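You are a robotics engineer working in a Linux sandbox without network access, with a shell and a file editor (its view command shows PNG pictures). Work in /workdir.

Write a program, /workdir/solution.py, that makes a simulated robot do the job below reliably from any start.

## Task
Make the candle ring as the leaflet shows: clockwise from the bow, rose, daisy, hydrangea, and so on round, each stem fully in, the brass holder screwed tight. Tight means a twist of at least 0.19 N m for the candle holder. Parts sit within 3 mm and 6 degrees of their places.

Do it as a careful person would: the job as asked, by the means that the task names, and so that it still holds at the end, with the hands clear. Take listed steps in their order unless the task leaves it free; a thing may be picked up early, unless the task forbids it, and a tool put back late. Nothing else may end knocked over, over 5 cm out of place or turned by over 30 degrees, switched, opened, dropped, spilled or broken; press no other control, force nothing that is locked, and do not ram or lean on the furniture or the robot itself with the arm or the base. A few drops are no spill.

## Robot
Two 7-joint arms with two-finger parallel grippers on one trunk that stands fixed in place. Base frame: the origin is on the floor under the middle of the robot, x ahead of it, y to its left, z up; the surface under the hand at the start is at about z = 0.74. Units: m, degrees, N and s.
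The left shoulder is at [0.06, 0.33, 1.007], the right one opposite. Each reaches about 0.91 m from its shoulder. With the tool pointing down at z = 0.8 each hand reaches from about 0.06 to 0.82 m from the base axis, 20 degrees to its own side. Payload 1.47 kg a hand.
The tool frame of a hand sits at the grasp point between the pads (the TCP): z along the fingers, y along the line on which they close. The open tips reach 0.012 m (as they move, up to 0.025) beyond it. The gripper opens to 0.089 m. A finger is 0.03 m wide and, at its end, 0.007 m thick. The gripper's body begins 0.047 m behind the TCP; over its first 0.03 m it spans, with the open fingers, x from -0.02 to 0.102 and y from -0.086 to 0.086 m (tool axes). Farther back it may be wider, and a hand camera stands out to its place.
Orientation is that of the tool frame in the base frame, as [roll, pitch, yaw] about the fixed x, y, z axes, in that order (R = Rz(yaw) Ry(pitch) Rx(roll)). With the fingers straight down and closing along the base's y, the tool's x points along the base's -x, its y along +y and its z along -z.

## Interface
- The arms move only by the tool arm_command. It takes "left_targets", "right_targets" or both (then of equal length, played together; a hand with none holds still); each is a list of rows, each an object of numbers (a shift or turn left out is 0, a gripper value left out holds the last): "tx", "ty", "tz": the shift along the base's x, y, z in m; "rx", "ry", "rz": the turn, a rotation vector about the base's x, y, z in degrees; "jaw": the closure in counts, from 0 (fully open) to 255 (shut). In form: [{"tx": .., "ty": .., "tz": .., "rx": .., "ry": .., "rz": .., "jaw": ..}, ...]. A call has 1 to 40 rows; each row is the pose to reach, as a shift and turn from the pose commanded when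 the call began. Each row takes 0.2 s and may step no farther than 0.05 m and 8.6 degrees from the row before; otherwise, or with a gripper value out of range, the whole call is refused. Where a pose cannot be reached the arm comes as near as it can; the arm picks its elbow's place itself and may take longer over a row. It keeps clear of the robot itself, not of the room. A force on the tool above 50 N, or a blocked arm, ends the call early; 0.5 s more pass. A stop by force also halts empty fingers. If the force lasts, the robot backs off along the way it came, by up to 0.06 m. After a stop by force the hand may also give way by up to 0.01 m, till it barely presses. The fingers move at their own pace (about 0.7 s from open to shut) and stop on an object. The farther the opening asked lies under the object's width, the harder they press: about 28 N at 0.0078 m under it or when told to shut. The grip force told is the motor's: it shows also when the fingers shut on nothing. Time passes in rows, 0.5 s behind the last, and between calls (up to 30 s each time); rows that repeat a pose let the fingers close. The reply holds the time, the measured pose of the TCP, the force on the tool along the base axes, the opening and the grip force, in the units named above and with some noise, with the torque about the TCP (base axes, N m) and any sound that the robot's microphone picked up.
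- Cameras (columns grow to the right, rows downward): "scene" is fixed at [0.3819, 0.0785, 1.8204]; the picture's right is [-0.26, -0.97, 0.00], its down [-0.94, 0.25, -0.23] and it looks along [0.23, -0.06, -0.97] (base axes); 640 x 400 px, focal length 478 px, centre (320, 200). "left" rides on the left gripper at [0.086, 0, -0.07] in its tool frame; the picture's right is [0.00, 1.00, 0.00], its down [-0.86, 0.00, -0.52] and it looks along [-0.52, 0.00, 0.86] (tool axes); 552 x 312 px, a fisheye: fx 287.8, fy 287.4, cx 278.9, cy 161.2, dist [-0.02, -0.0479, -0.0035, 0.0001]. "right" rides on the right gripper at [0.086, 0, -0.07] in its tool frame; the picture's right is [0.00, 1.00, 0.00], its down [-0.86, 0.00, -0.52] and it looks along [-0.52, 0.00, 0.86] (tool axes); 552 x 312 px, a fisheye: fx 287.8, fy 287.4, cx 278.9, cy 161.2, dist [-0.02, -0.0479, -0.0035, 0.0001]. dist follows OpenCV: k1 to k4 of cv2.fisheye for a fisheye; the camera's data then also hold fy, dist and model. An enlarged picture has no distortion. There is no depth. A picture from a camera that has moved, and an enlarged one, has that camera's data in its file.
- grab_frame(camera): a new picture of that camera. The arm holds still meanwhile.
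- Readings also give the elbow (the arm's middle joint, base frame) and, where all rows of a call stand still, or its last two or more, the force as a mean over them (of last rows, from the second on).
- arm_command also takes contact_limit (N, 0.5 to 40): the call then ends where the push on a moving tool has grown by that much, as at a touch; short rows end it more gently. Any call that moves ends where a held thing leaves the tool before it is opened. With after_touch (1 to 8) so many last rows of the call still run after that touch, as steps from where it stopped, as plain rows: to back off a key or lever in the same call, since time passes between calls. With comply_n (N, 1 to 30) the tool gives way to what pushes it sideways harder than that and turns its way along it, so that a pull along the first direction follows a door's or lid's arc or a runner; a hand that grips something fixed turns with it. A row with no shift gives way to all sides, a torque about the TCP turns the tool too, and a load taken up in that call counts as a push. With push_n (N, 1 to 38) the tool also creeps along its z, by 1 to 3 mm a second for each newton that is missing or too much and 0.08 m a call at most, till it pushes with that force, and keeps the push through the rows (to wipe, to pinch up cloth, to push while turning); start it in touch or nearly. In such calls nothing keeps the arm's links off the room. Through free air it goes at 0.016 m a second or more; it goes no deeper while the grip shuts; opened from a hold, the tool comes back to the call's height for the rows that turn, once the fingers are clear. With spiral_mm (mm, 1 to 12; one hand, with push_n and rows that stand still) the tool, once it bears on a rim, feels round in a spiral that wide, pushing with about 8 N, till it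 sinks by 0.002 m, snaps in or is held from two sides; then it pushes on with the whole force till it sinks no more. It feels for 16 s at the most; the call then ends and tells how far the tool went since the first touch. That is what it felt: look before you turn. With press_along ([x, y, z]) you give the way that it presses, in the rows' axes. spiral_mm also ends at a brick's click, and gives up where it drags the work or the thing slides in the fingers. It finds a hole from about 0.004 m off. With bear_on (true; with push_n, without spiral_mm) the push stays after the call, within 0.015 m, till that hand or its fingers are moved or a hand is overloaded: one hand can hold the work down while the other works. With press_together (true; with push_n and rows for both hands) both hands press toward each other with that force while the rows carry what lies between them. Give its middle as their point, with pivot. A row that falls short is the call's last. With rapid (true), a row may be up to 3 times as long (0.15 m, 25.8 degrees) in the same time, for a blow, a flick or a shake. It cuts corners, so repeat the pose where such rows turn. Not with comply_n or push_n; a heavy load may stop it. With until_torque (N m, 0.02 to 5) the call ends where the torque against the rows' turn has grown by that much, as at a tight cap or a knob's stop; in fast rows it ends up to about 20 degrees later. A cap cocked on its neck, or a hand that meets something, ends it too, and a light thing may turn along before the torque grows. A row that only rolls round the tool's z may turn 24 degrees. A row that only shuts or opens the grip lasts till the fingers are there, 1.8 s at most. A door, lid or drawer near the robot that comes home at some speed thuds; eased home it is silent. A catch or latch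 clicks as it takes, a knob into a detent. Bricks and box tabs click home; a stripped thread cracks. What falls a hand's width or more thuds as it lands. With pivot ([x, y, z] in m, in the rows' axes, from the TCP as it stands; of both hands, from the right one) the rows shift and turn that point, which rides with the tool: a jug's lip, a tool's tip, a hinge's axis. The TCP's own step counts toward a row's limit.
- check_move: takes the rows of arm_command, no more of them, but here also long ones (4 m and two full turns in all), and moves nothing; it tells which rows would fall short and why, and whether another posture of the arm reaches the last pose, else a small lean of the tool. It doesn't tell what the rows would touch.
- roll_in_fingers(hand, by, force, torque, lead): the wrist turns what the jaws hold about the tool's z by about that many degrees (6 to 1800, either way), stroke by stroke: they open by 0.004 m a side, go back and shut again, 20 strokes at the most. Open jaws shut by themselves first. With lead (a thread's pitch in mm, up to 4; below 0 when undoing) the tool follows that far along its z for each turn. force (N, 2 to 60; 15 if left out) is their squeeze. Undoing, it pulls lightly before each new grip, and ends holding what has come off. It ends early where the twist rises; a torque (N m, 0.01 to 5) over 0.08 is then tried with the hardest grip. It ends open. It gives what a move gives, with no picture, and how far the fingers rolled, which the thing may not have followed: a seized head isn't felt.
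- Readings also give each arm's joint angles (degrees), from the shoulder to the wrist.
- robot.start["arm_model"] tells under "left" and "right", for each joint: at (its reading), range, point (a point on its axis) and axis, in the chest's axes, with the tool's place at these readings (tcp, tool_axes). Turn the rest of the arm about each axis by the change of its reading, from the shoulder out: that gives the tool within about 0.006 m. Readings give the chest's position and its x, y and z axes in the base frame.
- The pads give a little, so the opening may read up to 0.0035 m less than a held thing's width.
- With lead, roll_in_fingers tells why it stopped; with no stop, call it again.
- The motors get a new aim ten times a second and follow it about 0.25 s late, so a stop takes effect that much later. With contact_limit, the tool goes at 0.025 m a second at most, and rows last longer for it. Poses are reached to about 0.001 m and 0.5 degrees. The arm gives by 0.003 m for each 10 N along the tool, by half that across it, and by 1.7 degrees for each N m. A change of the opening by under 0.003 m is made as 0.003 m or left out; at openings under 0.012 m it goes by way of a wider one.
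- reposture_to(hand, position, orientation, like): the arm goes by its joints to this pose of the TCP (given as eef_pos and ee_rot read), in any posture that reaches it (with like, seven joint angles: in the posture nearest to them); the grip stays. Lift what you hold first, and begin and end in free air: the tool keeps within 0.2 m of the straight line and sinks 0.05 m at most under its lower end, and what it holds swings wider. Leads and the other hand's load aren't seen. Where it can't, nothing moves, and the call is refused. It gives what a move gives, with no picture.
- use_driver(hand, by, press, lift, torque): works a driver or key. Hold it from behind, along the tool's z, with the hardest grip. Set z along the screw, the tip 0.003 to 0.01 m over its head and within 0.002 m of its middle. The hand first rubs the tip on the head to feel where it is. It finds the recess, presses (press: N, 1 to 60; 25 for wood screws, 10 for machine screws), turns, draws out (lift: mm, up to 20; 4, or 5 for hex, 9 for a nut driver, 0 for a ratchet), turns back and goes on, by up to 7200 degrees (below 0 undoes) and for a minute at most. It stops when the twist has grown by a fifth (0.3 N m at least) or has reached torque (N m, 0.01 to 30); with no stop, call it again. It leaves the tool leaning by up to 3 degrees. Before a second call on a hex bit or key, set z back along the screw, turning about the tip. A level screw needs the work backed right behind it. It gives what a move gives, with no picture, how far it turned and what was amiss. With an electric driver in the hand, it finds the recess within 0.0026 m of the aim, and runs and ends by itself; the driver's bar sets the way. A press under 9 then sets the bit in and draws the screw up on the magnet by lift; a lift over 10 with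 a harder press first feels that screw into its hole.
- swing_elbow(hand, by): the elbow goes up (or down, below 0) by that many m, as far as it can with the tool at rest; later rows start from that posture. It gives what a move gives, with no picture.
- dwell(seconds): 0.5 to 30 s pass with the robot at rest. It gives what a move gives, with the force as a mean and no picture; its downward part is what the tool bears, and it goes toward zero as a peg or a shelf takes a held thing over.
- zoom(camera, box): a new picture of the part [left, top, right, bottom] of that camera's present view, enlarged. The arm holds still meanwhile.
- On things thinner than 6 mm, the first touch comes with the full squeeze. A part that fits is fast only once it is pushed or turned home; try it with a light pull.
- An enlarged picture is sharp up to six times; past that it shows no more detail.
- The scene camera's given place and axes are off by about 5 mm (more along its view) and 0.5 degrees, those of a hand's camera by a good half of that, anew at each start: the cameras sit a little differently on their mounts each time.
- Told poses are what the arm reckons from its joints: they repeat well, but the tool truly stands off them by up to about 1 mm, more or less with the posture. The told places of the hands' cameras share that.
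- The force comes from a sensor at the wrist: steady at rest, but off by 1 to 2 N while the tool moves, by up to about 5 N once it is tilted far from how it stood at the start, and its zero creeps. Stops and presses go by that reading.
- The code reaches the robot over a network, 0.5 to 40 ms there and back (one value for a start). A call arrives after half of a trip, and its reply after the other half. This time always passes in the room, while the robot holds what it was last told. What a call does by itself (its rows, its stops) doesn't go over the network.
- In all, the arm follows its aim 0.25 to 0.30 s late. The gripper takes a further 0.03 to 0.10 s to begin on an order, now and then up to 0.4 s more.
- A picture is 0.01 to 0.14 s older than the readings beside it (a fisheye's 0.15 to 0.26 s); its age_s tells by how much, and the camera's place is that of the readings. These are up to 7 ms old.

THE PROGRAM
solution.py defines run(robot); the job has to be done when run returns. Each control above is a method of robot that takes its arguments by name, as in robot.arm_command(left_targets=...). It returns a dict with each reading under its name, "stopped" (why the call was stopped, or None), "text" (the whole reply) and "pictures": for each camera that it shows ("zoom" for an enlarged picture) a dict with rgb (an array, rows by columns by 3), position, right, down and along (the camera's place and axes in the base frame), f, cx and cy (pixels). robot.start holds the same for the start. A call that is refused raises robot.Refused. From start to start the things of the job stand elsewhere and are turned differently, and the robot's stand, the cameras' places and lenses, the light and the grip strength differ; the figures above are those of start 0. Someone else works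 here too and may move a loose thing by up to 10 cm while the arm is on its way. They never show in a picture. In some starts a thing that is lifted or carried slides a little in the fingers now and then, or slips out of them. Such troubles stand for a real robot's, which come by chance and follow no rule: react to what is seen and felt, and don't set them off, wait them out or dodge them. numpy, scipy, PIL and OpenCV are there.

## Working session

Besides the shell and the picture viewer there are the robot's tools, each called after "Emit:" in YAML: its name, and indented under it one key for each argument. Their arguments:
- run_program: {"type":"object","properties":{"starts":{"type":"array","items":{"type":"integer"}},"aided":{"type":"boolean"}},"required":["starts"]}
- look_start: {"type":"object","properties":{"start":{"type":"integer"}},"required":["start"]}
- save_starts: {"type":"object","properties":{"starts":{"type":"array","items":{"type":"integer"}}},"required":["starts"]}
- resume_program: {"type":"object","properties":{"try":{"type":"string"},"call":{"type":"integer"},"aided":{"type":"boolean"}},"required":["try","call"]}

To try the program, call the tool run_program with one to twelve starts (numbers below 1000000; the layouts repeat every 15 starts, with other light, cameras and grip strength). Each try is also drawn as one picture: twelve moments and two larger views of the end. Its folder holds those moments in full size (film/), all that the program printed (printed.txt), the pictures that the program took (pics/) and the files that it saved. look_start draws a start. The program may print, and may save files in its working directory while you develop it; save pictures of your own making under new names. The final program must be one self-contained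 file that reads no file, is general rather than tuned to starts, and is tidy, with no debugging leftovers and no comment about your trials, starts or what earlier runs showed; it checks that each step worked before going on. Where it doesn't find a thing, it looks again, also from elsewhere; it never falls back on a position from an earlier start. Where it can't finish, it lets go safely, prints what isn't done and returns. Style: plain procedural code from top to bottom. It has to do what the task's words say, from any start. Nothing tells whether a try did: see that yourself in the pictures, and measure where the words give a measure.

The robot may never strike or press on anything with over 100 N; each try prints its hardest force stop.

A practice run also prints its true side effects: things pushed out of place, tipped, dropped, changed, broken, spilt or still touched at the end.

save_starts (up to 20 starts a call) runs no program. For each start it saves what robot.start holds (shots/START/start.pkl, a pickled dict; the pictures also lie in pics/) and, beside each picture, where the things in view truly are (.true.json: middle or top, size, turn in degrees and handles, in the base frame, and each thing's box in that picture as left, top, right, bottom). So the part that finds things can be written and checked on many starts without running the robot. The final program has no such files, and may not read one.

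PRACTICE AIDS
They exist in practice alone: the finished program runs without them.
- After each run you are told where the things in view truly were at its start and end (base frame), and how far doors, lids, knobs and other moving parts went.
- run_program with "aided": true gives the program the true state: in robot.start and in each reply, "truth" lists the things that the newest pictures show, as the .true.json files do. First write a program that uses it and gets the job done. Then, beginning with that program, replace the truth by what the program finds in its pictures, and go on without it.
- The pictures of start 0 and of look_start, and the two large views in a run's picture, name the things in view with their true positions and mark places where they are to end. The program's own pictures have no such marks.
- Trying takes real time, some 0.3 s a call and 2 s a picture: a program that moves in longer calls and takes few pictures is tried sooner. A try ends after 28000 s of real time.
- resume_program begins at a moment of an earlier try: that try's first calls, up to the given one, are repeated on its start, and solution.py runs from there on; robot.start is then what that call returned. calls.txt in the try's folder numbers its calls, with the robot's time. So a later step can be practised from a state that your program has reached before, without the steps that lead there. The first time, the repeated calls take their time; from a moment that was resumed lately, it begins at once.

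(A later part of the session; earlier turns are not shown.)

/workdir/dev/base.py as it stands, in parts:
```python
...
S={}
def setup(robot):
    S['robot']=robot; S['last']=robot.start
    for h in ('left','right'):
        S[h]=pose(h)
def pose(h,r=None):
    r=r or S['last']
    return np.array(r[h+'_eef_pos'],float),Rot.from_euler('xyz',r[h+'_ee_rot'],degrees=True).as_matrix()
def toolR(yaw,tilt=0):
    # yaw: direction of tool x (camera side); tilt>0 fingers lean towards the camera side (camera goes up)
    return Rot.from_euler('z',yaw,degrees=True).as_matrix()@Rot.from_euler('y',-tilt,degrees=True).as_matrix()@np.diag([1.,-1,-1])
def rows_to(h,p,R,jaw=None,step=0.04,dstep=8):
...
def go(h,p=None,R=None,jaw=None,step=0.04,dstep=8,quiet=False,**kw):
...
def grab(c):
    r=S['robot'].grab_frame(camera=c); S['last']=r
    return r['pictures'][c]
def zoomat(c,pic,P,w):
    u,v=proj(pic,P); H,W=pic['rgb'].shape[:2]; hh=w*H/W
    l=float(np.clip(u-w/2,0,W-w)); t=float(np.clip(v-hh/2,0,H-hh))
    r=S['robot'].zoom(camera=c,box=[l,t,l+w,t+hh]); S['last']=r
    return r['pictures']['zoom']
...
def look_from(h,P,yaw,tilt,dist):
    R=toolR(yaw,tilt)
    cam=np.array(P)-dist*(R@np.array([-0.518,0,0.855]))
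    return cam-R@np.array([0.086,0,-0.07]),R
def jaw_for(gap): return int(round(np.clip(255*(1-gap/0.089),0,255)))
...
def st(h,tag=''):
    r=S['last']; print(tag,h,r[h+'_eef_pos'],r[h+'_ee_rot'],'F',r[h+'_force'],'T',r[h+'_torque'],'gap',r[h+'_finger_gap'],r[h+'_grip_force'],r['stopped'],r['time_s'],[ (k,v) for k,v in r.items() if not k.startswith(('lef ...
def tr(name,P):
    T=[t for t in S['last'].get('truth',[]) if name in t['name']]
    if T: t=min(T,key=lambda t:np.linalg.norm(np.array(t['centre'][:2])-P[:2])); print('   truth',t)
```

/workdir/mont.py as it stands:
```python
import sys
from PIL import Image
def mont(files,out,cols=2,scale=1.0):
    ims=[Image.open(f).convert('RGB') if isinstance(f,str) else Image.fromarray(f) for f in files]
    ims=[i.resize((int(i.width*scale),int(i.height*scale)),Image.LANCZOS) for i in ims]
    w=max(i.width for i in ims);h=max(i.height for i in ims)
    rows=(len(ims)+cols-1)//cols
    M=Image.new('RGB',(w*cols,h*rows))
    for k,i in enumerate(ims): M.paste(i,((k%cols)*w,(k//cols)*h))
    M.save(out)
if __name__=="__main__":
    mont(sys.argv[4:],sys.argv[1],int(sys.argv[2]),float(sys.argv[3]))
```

Emit:
resume_program:
  try: "007_start1"
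  call: 17
  aided: true

```text
start 1: the program crashed; ended at 109 s after 41 calls; force stops 0; side effects: ring cup is still touched; picture: runs/008_start1/film.png
truly, at the start (base frame, m): moss ring base middle [0.704, 0.057, 0.756], turned -94.0 degrees; daisy pick middle [0.854, 0.508, 0.763], turned -49.0 degrees; rose pick middle [0.634, 0.27, 0.763], turned 26.0 degrees; hydrangea pick middle [0.558, 0.334, 0.763], turned 111.0 degrees; bow pick middle [0.659, 0.394, 0.763], turned -67.0 degrees; rose pick middle [0.488, 0.35, 0.763], turned 45.0 degrees; daisy pick middle [0.894, 0.307, 0.763], turned -132.0 degrees; hydrangea pick middle [0.625, 0.484, 0.763], turned 179.0 degrees; rose pick middle [0.454, -0.214, 0.763], turned -49.0 degrees; hydrangea pick middle [0.728, -0.34, 0.763], turned 166.0 degrees; daisy pick middle [0.799, -0.32, 0.763], turned -44.0 degrees; daisy pick middle [0.655, -0.315, 0.763], turned -172.0 degrees; hydrangea pick middle [0.556, -0.181, 0.763], turned 32.0 degrees; rose pick middle [0.538, -0.028, 0.763], turned 96.0 degrees; battery candle middle [0.5, 0.172, 0.778], turned 155.0 degrees; candle chimney middle [0.639, -0.141, 0.784], turned 177.0 degrees
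truly, at the end (base frame, m): moss ring base middle [0.704, 0.057, 0.756], turned -94.0 degrees; daisy pick middle [0.854, 0.508, 0.763], turned -49.0 degrees; rose pick middle [0.634, 0.27, 0.763], turned 26.0 degrees; hydrangea pick middle [0.558, 0.334, 0.763], turned 111.0 degrees; bow pick middle [0.659, 0.394, 0.763], turned -67.0 degrees; daisy pick middle [0.894, 0.307, 0.763], turned -132.0 degrees; hydrangea pick middle [0.625, 0.484, 0.763], turned 179.0 degrees; rose pick middle [0.454, -0.214, 0.763], turned -49.0 degrees; hydrangea pick middle [0.728, -0.34, 0.763], turned 166.0 degrees; daisy pick middle [0.799, -0.32, 0.763], turned -44.0 degrees; daisy pick middle [0.655, -0.315, 0.763], turned -172.0 degrees; hydrangea pick middle [0.556, -0.181, 0.763], turned 32.0 degrees; rose pick middle [0.538, -0.028, 0.763], turned 96.0 degrees; battery candle middle [0.5, 0.172, 0.778], turned 155.0 degrees; candle chimney middle [0.639, -0.141, 0.784], turned 177.0 degrees; candle holder middle [0.704, 0.057, 0.766], turned -21.0 degrees
0 160 [0.704, 0.0571, 0.7843] [0.2, -0.4, 0.1] [-0.01, 0.02, 0.01]  31.5
1 320 [0.7041, 0.0571, 0.784] [0.0, 0.0, 0.2] [0.0, -0.03, 0.01]  41.9
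2 480 [0.7038, 0.0567, 0.7842] [-0.3, -0.5, 0.0] [-0.02, -0.04, 0.04]  51.3
3 640 [0.7037, 0.0569, 0.7843] [-0.2, 0.0, 0.1] [-0.01, -0.05, 0.0]  61.7
4 800 [0.7038, 0.0567, 0.7843] [-0.3, 0.2, 0.0] [0.0, -0.01, -0.01]  70.1
5 960 [0.7037, 0.0569, 0.7841] [-0.3, -0.5, 0.0] [0.01, -0.02, 0.03]  80.0
6 1120 [0.7036, 0.0566, 0.7839] [-0.4, -0.4, 0.0] [0.02, -0.01, -0.02]  88.2
7 1280 [0.7038, 0.0567, 0.784] [-0.1, -0.2, -0.1] [0.0, -0.07, -0.04]  98.5
8 1418 [0.7037, 0.057, 0.7839] [-0.1, 0.5, 0.1] [-0.04, 0.02, -0.13] stopped in row 14 (left hand): the torque grew by the amount asked; th 109.0
Traceback (most recent call last):
  File "solution.py", line 92, in run
    y=S['last']['left_ee_rot'][2]
      ~~~~~~~~~^^^^^^^^^^^^^^^
KeyError: 'left_ee_rot'
```

```bash
cd /workdir && tail -4 runs/008*/calls.txt | cut -c1-60; sed -i "s/r=S\['robot'\].grab_frame(camera=c); S\['last'\]=r/r=S['robot'].grab_frame(camera=c); S['truth']=r.get('truth',[])/; s/hh\]); S\['last'\]=r/hh]); S['truth']=r.get('truth',[])/; s/S\['last'\].get('truth',\[\])/S.get('truth',[])/" dev/base.py; cat > dev/e5.py <<'EOF'
def run(robot):
    setup(robot)
    h='left';C=S[h][0].copy()
    pic=grab(h);tr('holder',C)
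    for i in range(12):
        r=go(h,S[h][0],Rot.from_euler('z',-4,degrees=True).as_matrix()@S[h][1],quiet=True)
        grab(h); T={t['name']:t for t in S['truth']}
        print(S['last']['left_ee_rot'][2],S['last']['left_force'],S['last']['left_torque'],T['moss ring base']['yaw'],T.get('candle holder',{}).get('yaw'))
        if i==5: robot.arm_command(left_targets=[{}]*2,push_n=12,bear_on=True)
    tr('holder',C)
    go(h,jaw=jaw_for(0.07),quiet=True)
    go(h,[*C[:2],0.9],quiet=True)
    pic=grab(h);tr('moss',C);C=np.array([t for t in S['truth'] if 'moss' in t['name']][0]['centre'])[:2]
    C=np.array([0.7037,0.057])
    for h,P,z,gap,z1,tilt in (('left',[0.5,0.172],0.80,0.05,0.835,0),('right',[0.639,-0.141],0.835,0.065,0.872,15)):
        yaw=0 if h=='left' else 30
        go(h,[*P,0.92],toolR(yaw,tilt),jaw=jaw_for(gap),quiet=True)
        go(h,[*P,z],step=0.02,quiet=True)
        go(h,jaw=255,quiet=True);st(h,'shut')
        pic=grab(h)
        go(h,[*P,0.92],quiet=True);S['last']=robot.dwell(seconds=1);st(h,'up')
        go(h,[*C,0.92],quiet=True)
        go(h,[*C,z+0.045],quiet=True);st(h)
        pic=grab(h)
        r=go(h,[*C,z+0.01],quiet=True,contact_limit=5);st(h,'touch')
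        pic=grab(h);tr('batt',C);tr('chim',C)
        go(h,jaw=jaw_for(gap),quiet=True)
        go(h,[*C,0.93],quiet=True)
        pic=grab(h);tr('batt',C);tr('chim',C)
        go(h,[0.45,0.3 if h=='left' else -0.3,1.0],quiet=True)
EOF
cat dev/base.py dev/e5.py > solution.py
```

```text
55 102.6 s arm_command
56 104.2 s arm_command
57 109.0 s arm_command
58 109.0 s grab_frame
```

Emit:
resume_program:
  try: "008_start1"
  call: 40
  aided: true

```text
start 1: the program ran to its end; ended at 120 s after 59 calls; force stops 0; side effects: none; picture: runs/009_start1/film.png
truly, at the start (base frame, m): moss ring base middle [0.704, 0.057, 0.756], turned -94.0 degrees; daisy pick middle [0.854, 0.508, 0.763], turned -49.0 degrees; rose pick middle [0.634, 0.27, 0.763], turned 26.0 degrees; hydrangea pick middle [0.558, 0.334, 0.763], turned 111.0 degrees; bow pick middle [0.659, 0.394, 0.763], turned -67.0 degrees; rose pick middle [0.488, 0.35, 0.763], turned 45.0 degrees; daisy pick middle [0.894, 0.307, 0.763], turned -132.0 degrees; hydrangea pick middle [0.625, 0.484, 0.763], turned 179.0 degrees; rose pick middle [0.454, -0.214, 0.763], turned -49.0 degrees; hydrangea pick middle [0.728, -0.34, 0.763], turned 166.0 degrees; daisy pick middle [0.799, -0.32, 0.763], turned -44.0 degrees; daisy pick middle [0.655, -0.315, 0.763], turned -172.0 degrees; hydrangea pick middle [0.556, -0.181, 0.763], turned 32.0 degrees; rose pick middle [0.538, -0.028, 0.763], turned 96.0 degrees; battery candle middle [0.5, 0.172, 0.778], turned 155.0 degrees; candle chimney middle [0.639, -0.141, 0.784], turned 177.0 degrees
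truly, at the end (base frame, m): moss ring base middle [0.704, 0.057, 0.756], turned -94.0 degrees; daisy pick middle [0.854, 0.508, 0.763], turned -49.0 degrees; rose pick middle [0.634, 0.27, 0.763], turned 26.0 degrees; hydrangea pick middle [0.558, 0.334, 0.763], turned 111.0 degrees; bow pick middle [0.659, 0.394, 0.763], turned -67.0 degrees; rose pick middle [0.488, 0.35, 0.763], turned 45.0 degrees; daisy pick middle [0.894, 0.307, 0.763], turned -132.0 degrees; hydrangea pick middle [0.625, 0.484, 0.763], turned 179.0 degrees; rose pick middle [0.454, -0.214, 0.763], turned -49.0 degrees; hydrangea pick middle [0.728, -0.34, 0.763], turned 166.0 degrees; daisy pick middle [0.799, -0.32, 0.763], turned -44.0 degrees; daisy pick middle [0.655, -0.315, 0.763], turned -172.0 degrees; hydrangea pick middle [0.556, -0.181, 0.763], turned 32.0 degrees; rose pick middle [0.538, -0.028, 0.763], turned 96.0 degrees; battery candle middle [0.739, 0.093, 0.768], turned -153.0 degrees; candle chimney middle [0.699, -0.003, 0.792], turned 94.0 degrees
0.0, 0.0, 0.7] T [-0.05, -0.02, 0.0] gap 0.0321 24.4 None 88.7 []
up left [0.5001, 0.1718, 0.9203] [-179.8, -0.2, 0.1] F [0.0, -0.1, -0.4] T [0.02, -0.01, 0.0] gap 0.0321 25.1 None 91.4 []
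 left [0.7052, 0.0575, 0.8465] [-179.8, -0.4, 0.1] F [-0.1, 0.4, 0.6] T [-0.05, -0.05, -0.01] gap 0.0321 24.8 None 94.2 []
touch left [0.7045, 0.0567, 0.8297] [-179.8, -0.3, 0.1] F [0.0, 0.0, 0.3] T [-0.01, -0.04, 0.0] gap 0.0321 24.4 stopped in row 1 (left hand): the force on the tool changed by as much as was asked; the commanded pose now lies on the row's line, as far along as the tool got 95.8 []
   truth {'name': 'battery candle', 'centre': [0.704, 0.057, 0.808], 'size': [0.032, 0.032, 0.076], 'yaw': 155.0, 'tilt': 0, 'foot_top_z': [0.77, 0.846]}
   truth {'name': 'candle chimney', 'centre': [0.639, -0.141, 0.784], 'size': [0.048, 0.047, 0.088], 'yaw': 177.0, 'tilt': 0, 'foot_top_z': [0.74, 0.828]}
   truth {'name': 'battery candle', 'centre': [0.704, 0.057, 0.808], 'size': [0.032, 0.032, 0.076], 'yaw': 154.0, 'tilt': 0, 'foot_top_z': [0.77, 0.846]}
   truth {'name': 'candle chimney', 'centre': [0.639, -0.141, 0.784], 'size': [0.048, 0.047, 0.088], 'yaw': 177.0, 'tilt': 0, 'foot_top_z': [0.74, 0.828]}
shut right [0.6385, -0.1407, 0.8346] [180.0, -14.9, 29.9] F [-0.2, 0.0, -0.3] T [0.01, -0.05, 0.01] gap 0.0475 25.0 None 107.4 []
up right [0.6393, -0.1412, 0.9196] [180.0, -14.8, 29.9] F [0.0, 0.2, -0.8] T [0.0, 0.0, 0.0] gap 0.0475 25.0 None 110.1 []
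 right [0.7046, 0.0588, 0.8939] [-179.3, -16.1, 29.8] F [1.6, 2.9, 5.1] T [-0.2, 0.26, 0.03] gap 0.0467 24.7 None 113.6 []
touch right [0.7033, 0.0559, 0.8783] [180.0, -15.1, 29.9] F [-0.1, 0.0, -0.8] T [0.02, -0.01, 0.02] gap 0.0467 23.0 stopped in row 1 (right hand): the force on the tool changed by as much as was asked; the commanded pose now lies on the row's line, as far along as the tool got 114.3 []
   truth {'name': 'battery candle', 'centre': [0.738, 0.093, 0.768], 'size': [0.032, 0.032, 0.076], 'yaw': -153.0, 'tilt': 90, 'foot_top_z': [0.747, 0.789]}
   truth {'name': 'candle chimney', 'centre': [0.716, 0.064, 0.835], 'size': [0.048, 0.047, 0.088], 'yaw': -179.0, 'tilt': 31, 'foot_top_z': [0.781, 0.89]}
   truth {'name': 'battery candle', 'centre': [0.739, 0.093, 0.768], 'size': [0.032, 0.032, 0.076], 'yaw': -153.0, 'tilt': 90, 'foot_top_z': [0.747, 0.789]}
   truth {'name': 'candle chimney', 'centre': [0.699, -0.003, 0.792], 'size': [0.048, 0.047, 0.088], 'yaw': 94.0, 'tilt': 72, 'foot_top_z': [0.747, 0.837]}
```

```bash
cd /workdir && head -16 runs/009*/printed.txt | cut -c1-170 | grep truth; python3 - <<'EOF'
s=open('dev/e5.py').read()
s=s.replace("0.92]","0.96]").replace("[*C,z+0.045]","[*C,z+0.04]").replace("0.93]","0.96]").replace("[*C,z+0.01]","[*C,z+0.02]")
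s=s.replace("    tr('holder',C)\n    go(h,jaw","    tr('holder',C)\n    go(h,jaw").replace("        if i==5: robot.arm_command(left_targets=[{}]*2,push_n=12,bear_on=True)\n","")
open('dev/e5.py','w').write(s)
EOF
cat dev/base.py dev/e5.py > solution.py
```

```text
   truth {'name': 'candle holder', 'centre': [0.704, 0.057, 0.768], 'size': [0.055, 0.055, 0.028], 'yaw': -123.0, 'tilt': 0, 'foot_top_z': [0.754, 0.782]}
   truth {'name': 'candle holder', 'centre': [0.704, 0.057, 0.768], 'size': [0.055, 0.055, 0.028], 'yaw': -171.0, 'tilt': 0, 'foot_top_z': [0.754, 0.782]}
   truth {'name': 'moss ring base', 'centre': [0.704, 0.057, 0.756], 'size': [0.226, 0.226, 0.032], 'yaw': -94.0, 'tilt': 0, 'foot_top_z': [0.74, 0.772]}
```

Emit:
resume_program:
  try: "008_start1"
  call: 57
  aided: true

```text
start 1: the program ran to its end; ended at 164 s after 58 calls; force stops 0; side effects: none; picture: runs/010_start1/film.png
truly, at the start (base frame, m): moss ring base middle [0.704, 0.057, 0.756], turned -94.0 degrees; daisy pick middle [0.854, 0.508, 0.763], turned -49.0 degrees; rose pick middle [0.634, 0.27, 0.763], turned 26.0 degrees; hydrangea pick middle [0.558, 0.334, 0.763], turned 111.0 degrees; bow pick middle [0.659, 0.394, 0.763], turned -67.0 degrees; rose pick middle [0.488, 0.35, 0.763], turned 45.0 degrees; daisy pick middle [0.894, 0.307, 0.763], turned -132.0 degrees; hydrangea pick middle [0.625, 0.484, 0.763], turned 179.0 degrees; rose pick middle [0.454, -0.214, 0.763], turned -49.0 degrees; hydrangea pick middle [0.728, -0.34, 0.763], turned 166.0 degrees; daisy pick middle [0.799, -0.32, 0.763], turned -44.0 degrees; daisy pick middle [0.655, -0.315, 0.763], turned -172.0 degrees; hydrangea pick middle [0.556, -0.181, 0.763], turned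 32.0 degrees; rose pick middle [0.538, -0.028, 0.763], turned 96.0 degrees; battery candle middle [0.5, 0.172, 0.778], turned 155.0 degrees; candle chimney middle [0.639, -0.141, 0.784], turned 177.0 degrees
truly, at the end (base frame, m): moss ring base middle [0.704, 0.058, 0.756], turned -97.0 degrees; daisy pick middle [0.854, 0.508, 0.763], turned -49.0 degrees; rose pick middle [0.634, 0.27, 0.763], turned 26.0 degrees; hydrangea pick middle [0.558, 0.334, 0.763], turned 111.0 degrees; bow pick middle [0.659, 0.394, 0.763], turned -67.0 degrees; rose pick middle [0.488, 0.35, 0.763], turned 45.0 degrees; daisy pick middle [0.894, 0.307, 0.763], turned -132.0 degrees; hydrangea pick middle [0.625, 0.484, 0.763], turned 179.0 degrees; rose pick middle [0.454, -0.214, 0.763], turned -49.0 degrees; hydrangea pick middle [0.728, -0.34, 0.763], turned 166.0 degrees; daisy pick middle [0.799, -0.32, 0.763], turned -44.0 degrees; daisy pick middle [0.655, -0.315, 0.763], turned -172.0 degrees; hydrangea pick middle [0.556, -0.181, 0.763], turned 32.0 degrees; rose pick middle [0.538, -0.028, 0.763], turned 96.0 degrees; battery candle middle [0.705, 0.058, 0.806], turned 155.0 degrees; candle chimney middle [0.705, 0.057, 0.812], turned 178.0 degrees
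, 0.7] T [-0.02, -0.01, -0.01] gap 0.0321 24.2 None 124.8 []
up left [0.4997, 0.1719, 0.9598] [-179.9, -0.2, 0.1] F [-0.1, 0.1, -0.5] T [-0.02, -0.02, -0.01] gap 0.0321 24.8 None 127.7 []
 left [0.7037, 0.0576, 0.8395] [180.0, 0.0, 0.3] F [-0.2, 0.6, -0.9] T [-0.09, -0.03, -0.01] gap 0.0321 24.9 None 131.9 []
touch left [0.7043, 0.0572, 0.8281] [180.0, 0.0, 0.3] F [0.0, 0.1, -0.2] T [-0.04, -0.03, 0.0] gap 0.0321 25.2 stopped in row 1 (left hand): the force on the tool changed by as much as was asked; the commanded pose now lies on the row's line, as far along as the tool got 133.3 []
   truth {'name': 'battery candle', 'centre': [0.705, 0.057, 0.806], 'size': [0.032, 0.032, 0.076], 'yaw': 155.0, 'tilt': 0, 'foot_top_z': [0.768, 0.844]}
   truth {'name': 'candle chimney', 'centre': [0.639, -0.141, 0.784], 'size': [0.048, 0.047, 0.088], 'yaw': 177.0, 'tilt': 0, 'foot_top_z': [0.74, 0.828]}
   truth {'name': 'battery candle', 'centre': [0.705, 0.058, 0.806], 'size': [0.032, 0.032, 0.076], 'yaw': 155.0, 'tilt': 0, 'foot_top_z': [0.768, 0.844]}
   truth {'name': 'candle chimney', 'centre': [0.639, -0.141, 0.784], 'size': [0.048, 0.047, 0.088], 'yaw': 177.0, 'tilt': 0, 'foot_top_z': [0.74, 0.828]}
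shut right [0.6392, -0.1407, 0.8348] [-179.8, -14.9, 30.0] F [-0.4, -0.1, -0.2] T [0.02, -0.06, 0.02] gap 0.0475 24.8 None 147.3 []
up right [0.6389, -0.1409, 0.9593] [-179.8, -14.9, 30.0] F [-0.2, 0.2, -0.8] T [-0.01, -0.03, 0.0] gap 0.0475 24.9 None 150.2 []
 right [0.7036, 0.058, 0.876] [-179.8, -14.9, 30.0] F [0.0, 0.2, -0.8] T [0.0, 0.0, 0.01] gap 0.0475 24.8 None 154.7 []
touch right [0.7041, 0.0577, 0.8632] [-179.8, -15.0, 30.0] F [-0.5, 0.4, 0.3] T [-0.01, -0.03, 0.0] gap 0.0475 25.0 stopped in row 1 (right hand): the force on the tool changed by as much as was asked; the commanded pose now lies on the row's line, as far along as the tool got 156.2 []
   truth {'name': 'battery candle', 'centre': [0.705, 0.058, 0.806], 'size': [0.032, 0.032, 0.076], 'yaw': 155.0, 'tilt': 0, 'foot_top_z': [0.768, 0.844]}
   truth {'name': 'candle chimney', 'centre': [0.705, 0.058, 0.812], 'size': [0.048, 0.047, 0.088], 'yaw': 178.0, 'tilt': 1, 'foot_top_z': [0.768, 0.857]}
   truth {'name': 'battery candle', 'centre': [0.705, 0.058, 0.806], 'size': [0.032, 0.032, 0.076], 'yaw': 155.0, 'tilt': 0, 'foot_top_z': [0.768, 0.844]}
   truth {'name': 'candle chimney', 'centre': [0.705, 0.057, 0.812], 'size': [0.048, 0.047, 0.088], 'yaw': 178.0, 'tilt': 0, 'foot_top_z': [0.768, 0.856]}
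```

```bash
cd /workdir && head -16 runs/010*/printed.txt | cut -c1-170; F=($(ls runs/010*/pics/*_{left,right}.png | sort | tail -8)); python3 mont.py pics/a.png 3 1 ${F[@]}
```

```text
   truth {'name': 'candle holder', 'centre': [0.704, 0.057, 0.766], 'size': [0.055, 0.055, 0.028], 'yaw': -18.0, 'tilt': 0, 'foot_top_z': [0.752, 0.78]}
-78.0 [-0.7, 0.0, 0.0] [-0.03, -0.01, 0.14] -94.0 -21.0
-82.0 [-0.6, -0.6, 0.2] [0.03, 0.0, 0.2] -94.0 -25.0
-85.7 [-0.9, -0.3, -0.1] [0.03, -0.02, 0.25] -94.0 -29.0
-89.9 [-0.8, 0.2, 0.0] [0.0, -0.03, 0.27] -94.0 -33.0
-93.7 [-1.0, -0.1, 0.1] [0.02, -0.07, 0.34] -94.0 -37.0
-97.7 [-0.7, -0.1, 0.1] [0.0, -0.03, 0.35] -94.0 -41.0
-101.0 [-1.0, 0.6, 0.4] [0.0, 0.02, 0.67] -96.0 -44.0
-105.7 [-1.2, -0.7, 0.4] [0.0, 0.01, 0.49] -97.0 None
-109.6 [0.3, 3.3, 0.3] [0.01, 0.0, 0.35] -97.0 None
-113.8 [-1.2, 2.7, 0.6] [0.01, -0.06, 0.27] -97.0 None
-117.9 [-2.3, 0.9, 1.0] [-0.02, -0.08, 0.19] -97.0 None
-121.6 [-4.2, 1.5, 3.1] [0.01, -0.1, 0.36] -97.0 None
   truth {'name': 'moss ring base', 'centre': [0.704, 0.058, 0.756], 'size': [0.226, 0.226, 0.032], 'yaw': -97.0, 'tilt': 0, 'foot_top_z': [0.74, 0.772]}
shut left [0.4992, 0.1717, 0.7997] [-180.0, -0.2, 0.1] F [0.0, -0.2, 0.7] T [-0.02, -0.01, -0.01] gap 0.0321 24.2 None 124.8 []
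up left [0.4997, 0.1719, 0.9598] [-179.9, -0.2, 0.1] F [-0.1, 0.1, -0.5] T [-0.02, -0.02, -0.01] gap 0.0321 24.8 None 127.7 []
```

View /workdir/pics/a.png

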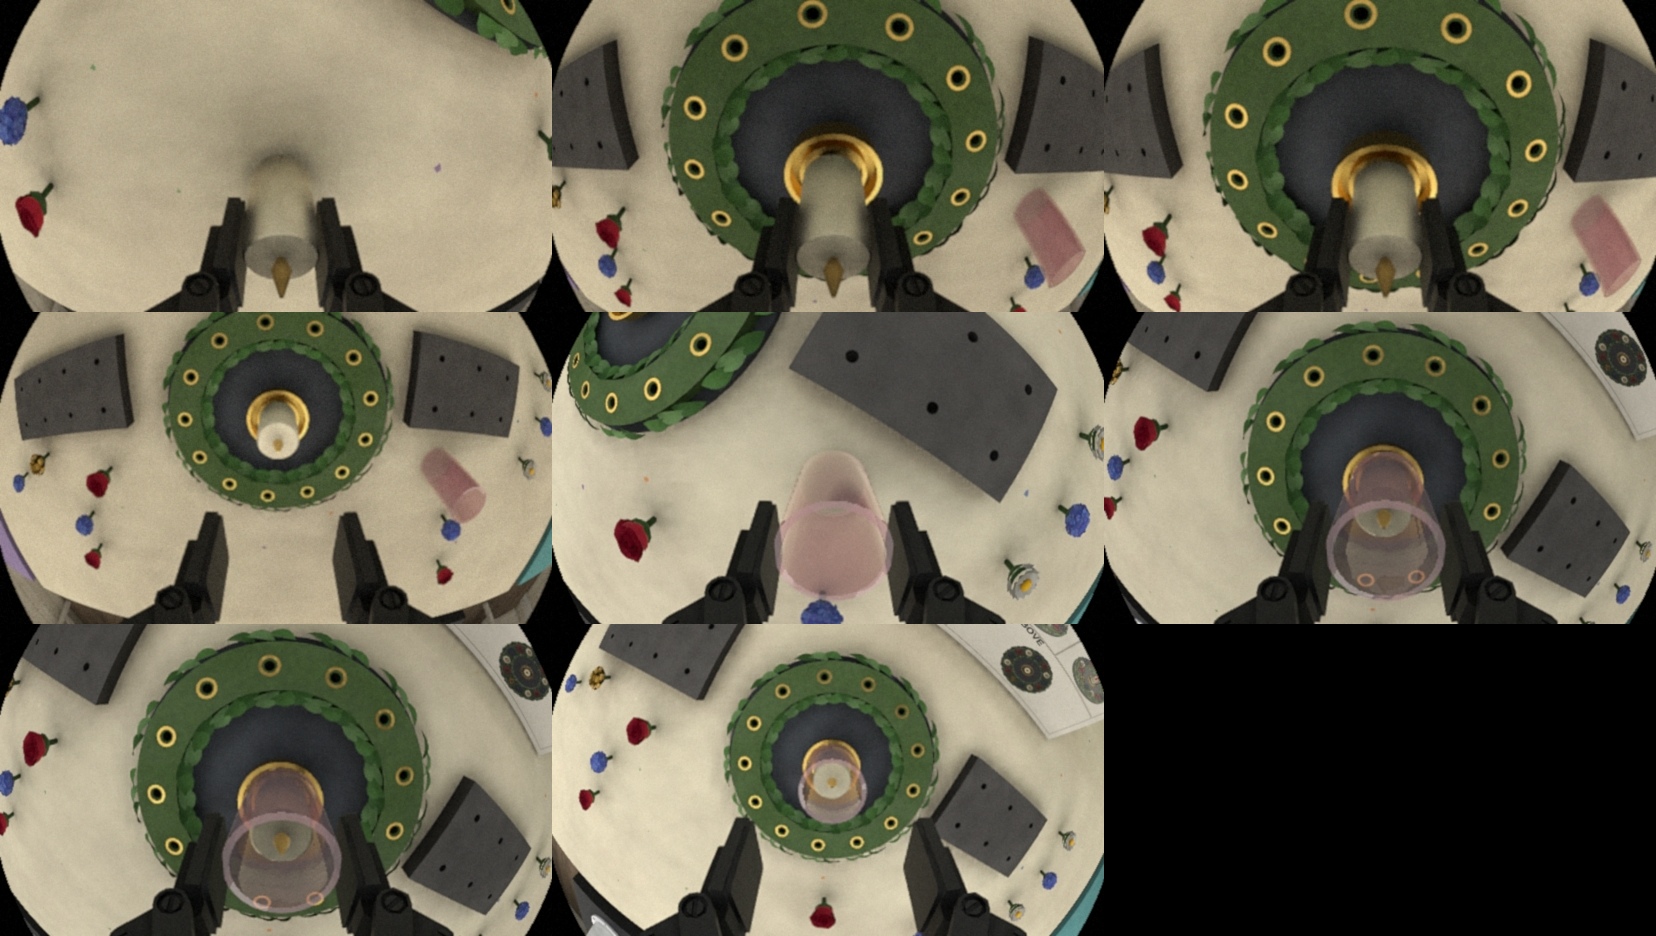

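```bash
cd /workdir && cat >> dev/base.py <<'EOF'
def both(pl,pr,jaw=None):
    a=rows_to('left',*pl,jaw);b=rows_to('right',*pr,jaw);n=max(len(a),len(b))
    a+=[a[-1]]*(n-len(a));b+=[b[-1]]*(n-len(b))
    S['last']=S['robot'].arm_command(left_targets=a,right_targets=b);S['left']=pl;S['right']=pr
    for h in ('left','right'):
        if np.linalg.norm(pose(h)[0]-S[h][0])>0.004: print('short',h,pose(h)[0],S[h][0])
EOF
cat > dev/e6.py <<'EOF'
def run(robot):
    setup(robot)
    for h,sg in (('left',1),('right',-1)):
        S['last']=robot.reposture_to(hand=h,position=[0.42,0.36*sg,1.0],orientation=[180,0,0],like=[0,-16,0,128,0,68,0]);S[h]=pose(h)
    for x,y in ((0.50,0.30),(0.76,0.30),(0.62,0.15)):
        both(look_from('left',[x,y,0.76],0,31,0.42),look_from('right',[x,-y,0.76],0,31,0.42),jaw=255)
        for h in ('left','right'):
            grab(h)
EOF
cat dev/base.py dev/e6.py > solution.py
```

```text
(no output)
```

Emit:
run_program:
  starts: [15,17,18,19]

```text
start 15: the program ran to its end; ended at 12 s after 11 calls; force stops 0; side effects: none; picture: runs/011_start15/film.png
truly, at the start (base frame, m): moss ring base middle [0.655, 0.033, 0.756], turned -88.0 degrees; daisy pick middle [0.516, 0.269, 0.763], turned 85.0 degrees; rose pick middle [0.587, 0.344, 0.763], turned 25.0 degrees; hydrangea pick middle [0.658, 0.441, 0.763], turned 72.0 degrees; bow pick middle [0.494, 0.011, 0.763], turned -5.0 degrees; rose pick middle [0.817, 0.096, 0.763], turned -99.0 degrees; daisy pick middle [0.858, 0.331, 0.763], turned -130.0 degrees; hydrangea pick middle [0.501, 0.185, 0.763], turned 37.0 degrees; rose pick middle [0.816, -0.055, 0.763], turned -49.0 degrees; hydrangea pick middle [0.591, -0.358, 0.763], turned 174.0 degrees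; daisy pick middle [0.449, -0.239, 0.763], turned -48.0 degrees; daisy pick middle [0.773, -0.277, 0.763], turned 26.0 degrees; hydrangea pick middle [0.696, -0.194, 0.764], turned -79.0 degrees; rose pick middle [0.477, -0.298, 0.763], turned 61.0 degrees; battery candle middle [0.573, 0.208, 0.778], turned 16.0 degrees; candle chimney middle [0.701, -0.39, 0.784], turned 95.0 degrees
truly, at the end (base frame, m): moss ring base middle [0.655, 0.033, 0.756], turned -88.0 degrees; daisy pick middle [0.516, 0.269, 0.763], turned 85.0 degrees; rose pick middle [0.587, 0.344, 0.763], turned 25.0 degrees; hydrangea pick middle [0.658, 0.441, 0.763], turned 72.0 degrees; bow pick middle [0.494, 0.011, 0.763], turned -5.0 degrees; rose pick middle [0.817, 0.096, 0.763], turned -99.0 degrees; daisy pick middle [0.858, 0.331, 0.763], turned -130.0 degrees; hydrangea pick middle [0.501, 0.185, 0.763], turned 37.0 degrees; rose pick middle [0.816, -0.055, 0.763], turned -49.0 degrees; hydrangea pick middle [0.591, -0.358, 0.763], turned 174.0 degrees; daisy pick middle [0.449, -0.239, 0.763], turned -48.0 degrees; daisy pick middle [0.773, -0.277, 0.763], turned 26.0 degrees; hydrangea pick middle [0.696, -0.194, 0.764], turned -79.0 degrees; rose pick middle [0.477, -0.298, 0.763], turned 61.0 degrees; battery candle middle [0.573, 0.208, 0.778], turned 16.0 degrees; candle chimney middle [0.701, -0.39, 0.784], turned 95.0 degrees

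start 17: the program ran to its end; ended at 14 s after 11 calls; force stops 0; side effects: none; picture: runs/011_start17/film.png
truly, at the start (base frame, m): moss ring base middle [0.672, 0.107, 0.756], turned -93.0 degrees; daisy pick middle [0.822, 0.382, 0.763], turned 90.0 degrees; rose pick middle [0.55, 0.339, 0.763], turned 63.0 degrees; hydrangea pick middle [0.576, 0.27, 0.763], turned 81.0 degrees; bow pick middle [0.481, 0.194, 0.763], turned -109.0 degrees; rose pick middle [0.534, 0.506, 0.763], turned -125.0 degrees; daisy pick middle [0.421, 0.225, 0.763], turned 17.0 degrees; hydrangea pick middle [0.606, 0.456, 0.763], turned 66.0 degrees; rose pick middle [0.834, -0.152, 0.763], turned -40.0 degrees; hydrangea pick middle [0.509, 0.088, 0.763], turned 60.0 degrees; daisy pick middle [0.43, -0.023, 0.763], turned -126.0 degrees; daisy pick middle [0.577, -0.06, 0.763], turned 112.0 degrees; hydrangea pick middle [0.511, -0.114, 0.763], turned 67.0 degrees; rose pick middle [0.785, -0.282, 0.763], turned -47.0 degrees; battery candle middle [0.801, 0.48, 0.778], turned 134.0 degrees; candle chimney middle [0.603, -0.237, 0.784], turned 90.0 degrees
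truly, at the end (base frame, m): moss ring base middle [0.672, 0.107, 0.756], turned -93.0 degrees; daisy pick middle [0.822, 0.382, 0.763], turned 90.0 degrees; rose pick middle [0.55, 0.339, 0.763], turned 63.0 degrees; hydrangea pick middle [0.576, 0.27, 0.763], turned 81.0 degrees; bow pick middle [0.481, 0.194, 0.763], turned -109.0 degrees; rose pick middle [0.534, 0.506, 0.763], turned -125.0 degrees; daisy pick middle [0.421, 0.225, 0.763], turned 17.0 degrees; hydrangea pick middle [0.606, 0.456, 0.763], turned 66.0 degrees; rose pick middle [0.834, -0.152, 0.763], turned -40.0 degrees; hydrangea pick middle [0.509, 0.088, 0.763], turned 60.0 degrees; daisy pick middle [0.43, -0.023, 0.763], turned -126.0 degrees; daisy pick middle [0.577, -0.06, 0.763], turned 112.0 degrees; hydrangea pick middle [0.511, -0.114, 0.763], turned 67.0 degrees; rose pick middle [0.785, -0.282, 0.763], turned -47.0 degrees; battery candle middle [0.801, 0.48, 0.778], turned 134.0 degrees; candle chimney middle [0.603, -0.237, 0.784], turned 90.0 degrees

start 18: the program ran to its end; ended at 14 s after 11 calls; force stops 0; side effects: none; picture: runs/011_start18/film.png
truly, at the start (base frame, m): moss ring base middle [0.708, -0.021, 0.756], turned -89.0 degrees; daisy pick middle [0.859, 0.267, 0.763], turned -28.0 degrees; rose pick middle [0.47, 0.088, 0.763], turned 137.0 degrees; hydrangea pick middle [0.619, 0.397, 0.763], turned 14.0 degrees; bow pick middle [0.487, -0.025, 0.763], turned -127.0 degrees; rose pick middle [0.721, 0.435, 0.763], turned 92.0 degrees; daisy pick middle [0.604, 0.292, 0.763], turned -84.0 degrees; hydrangea pick middle [0.773, 0.204, 0.764], turned -90.0 degrees; rose pick middle [0.641, -0.312, 0.763], turned 107.0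 degrees; hydrangea pick middle [0.488, -0.119, 0.763], turned -164.0 degrees; daisy pick middle [0.519, -0.255, 0.763], turned 3.0 degrees; daisy pick middle [0.835, -0.206, 0.763], turned 50.0 degrees; hydrangea pick middle [0.649, -0.416, 0.763], turned -32.0 degrees; rose pick middle [0.874, -0.311, 0.763], turned -87.0 degrees; battery candle middle [0.605, 0.207, 0.778], turned 39.0 degrees; candle chimney middle [0.47, -0.187, 0.784], turned -14.0 degrees
truly, at the end (base frame, m): moss ring base middle [0.708, -0.021, 0.756], turned -89.0 degrees; daisy pick middle [0.859, 0.267, 0.763], turned -28.0 degrees; rose pick middle [0.47, 0.088, 0.763], turned 137.0 degrees; hydrangea pick middle [0.619, 0.397, 0.763], turned 14.0 degrees; bow pick middle [0.487, -0.025, 0.763], turned -127.0 degrees; rose pick middle [0.721, 0.435, 0.763], turned 92.0 degrees; daisy pick middle [0.604, 0.292, 0.763], turned -84.0 degrees; hydrangea pick middle [0.773, 0.204, 0.764], turned -90.0 degrees; rose pick middle [0.641, -0.312, 0.763], turned 107.0 degrees; hydrangea pick middle [0.488, -0.119, 0.763], turned -164.0 degrees; daisy pick middle [0.519, -0.255, 0.763], turned 3.0 degrees; daisy pick middle [0.835, -0.206, 0.763], turned 50.0 degrees; hydrangea pick middle [0.649, -0.416, 0.763], turned -32.0 degrees; rose pick middle [0.874, -0.311, 0.763], turned -87.0 degrees; battery candle middle [0.605, 0.207, 0.778], turned 39.0 degrees; candle chimney middle [0.47, -0.187, 0.784], turned -14.0 degrees

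start 19: the program ran to its end; ended at 14 s after 11 calls; force stops 0; side effects: none; picture: runs/011_start19/film.png
truly, at the start (base frame, m): moss ring base middle [0.667, 0.063, 0.756], turned -87.0 degrees; daisy pick middle [0.603, 0.348, 0.763], turned 132.0 degrees; rose pick middle [0.853, 0.447, 0.763], turned 117.0 degrees; hydrangea pick middle [0.667, 0.304, 0.764], turned -90.0 degrees; bow pick middle [0.481, 0.226, 0.763], turned 134.0 degrees; rose pick middle [0.705, 0.491, 0.763], turned -143.0 degrees; daisy pick middle [0.606, 0.267, 0.763], turned -58.0 degrees; hydrangea pick middle [0.523, 0.323, 0.763], turned -125.0 degrees; rose pick middle [0.506, -0.03, 0.763], turned 166.0 degrees; hydrangea pick middle [0.366, -0.065, 0.763], turned -172.0 degrees; daisy pick middle [0.471, -0.258, 0.763], turned -121.0 degrees; daisy pick middle [0.5, 0.039, 0.763], turned -145.0 degrees; hydrangea pick middle [0.595, -0.129, 0.763], turned 6.0 degrees; rose pick middle [0.899, -0.118, 0.763], turned 148.0 degrees; battery candle middle [0.481, 0.169, 0.778], turned 7.0 degrees; candle chimney middle [0.556, -0.197, 0.784], turned -67.0 degrees
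truly, at the end (base frame, m): moss ring base middle [0.667, 0.063, 0.756], turned -87.0 degrees; daisy pick middle [0.603, 0.348, 0.763], turned 132.0 degrees; rose pick middle [0.853, 0.447, 0.763], turned 117.0 degrees; hydrangea pick middle [0.667, 0.304, 0.764], turned -90.0 degrees; bow pick middle [0.481, 0.226, 0.763], turned 134.0 degrees; rose pick middle [0.705, 0.491, 0.763], turned -143.0 degrees; daisy pick middle [0.606, 0.267, 0.763], turned -58.0 degrees; hydrangea pick middle [0.523, 0.323, 0.763], turned -125.0 degrees; rose pick middle [0.506, -0.03, 0.763], turned 166.0 degrees; hydrangea pick middle [0.366, -0.065, 0.763], turned -172.0 degrees; daisy pick middle [0.471, -0.258, 0.763], turned -121.0 degrees; daisy pick middle [0.5, 0.039, 0.763], turned -145.0 degrees; hydrangea pick middle [0.595, -0.129, 0.763], turned 6.0 degrees; rose pick middle [0.899, -0.118, 0.763], turned 148.0 degrees; battery candle middle [0.481, 0.169, 0.778], turned 7.0 degrees; candle chimney middle [0.556, -0.197, 0.784], turned -67.0 degrees
```

```bash
cd /workdir; ls -d runs/01*; python3 mont.py pics/a.png 3 1.15 $(ls runs/01[14]_*/pics/*_left.png runs/01[14]_*/pics/*_right.png | grep -v 000_)
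```

```text
runs/010_start1
runs/011_start15
runs/011_start17
runs/011_start18
runs/011_start19
```

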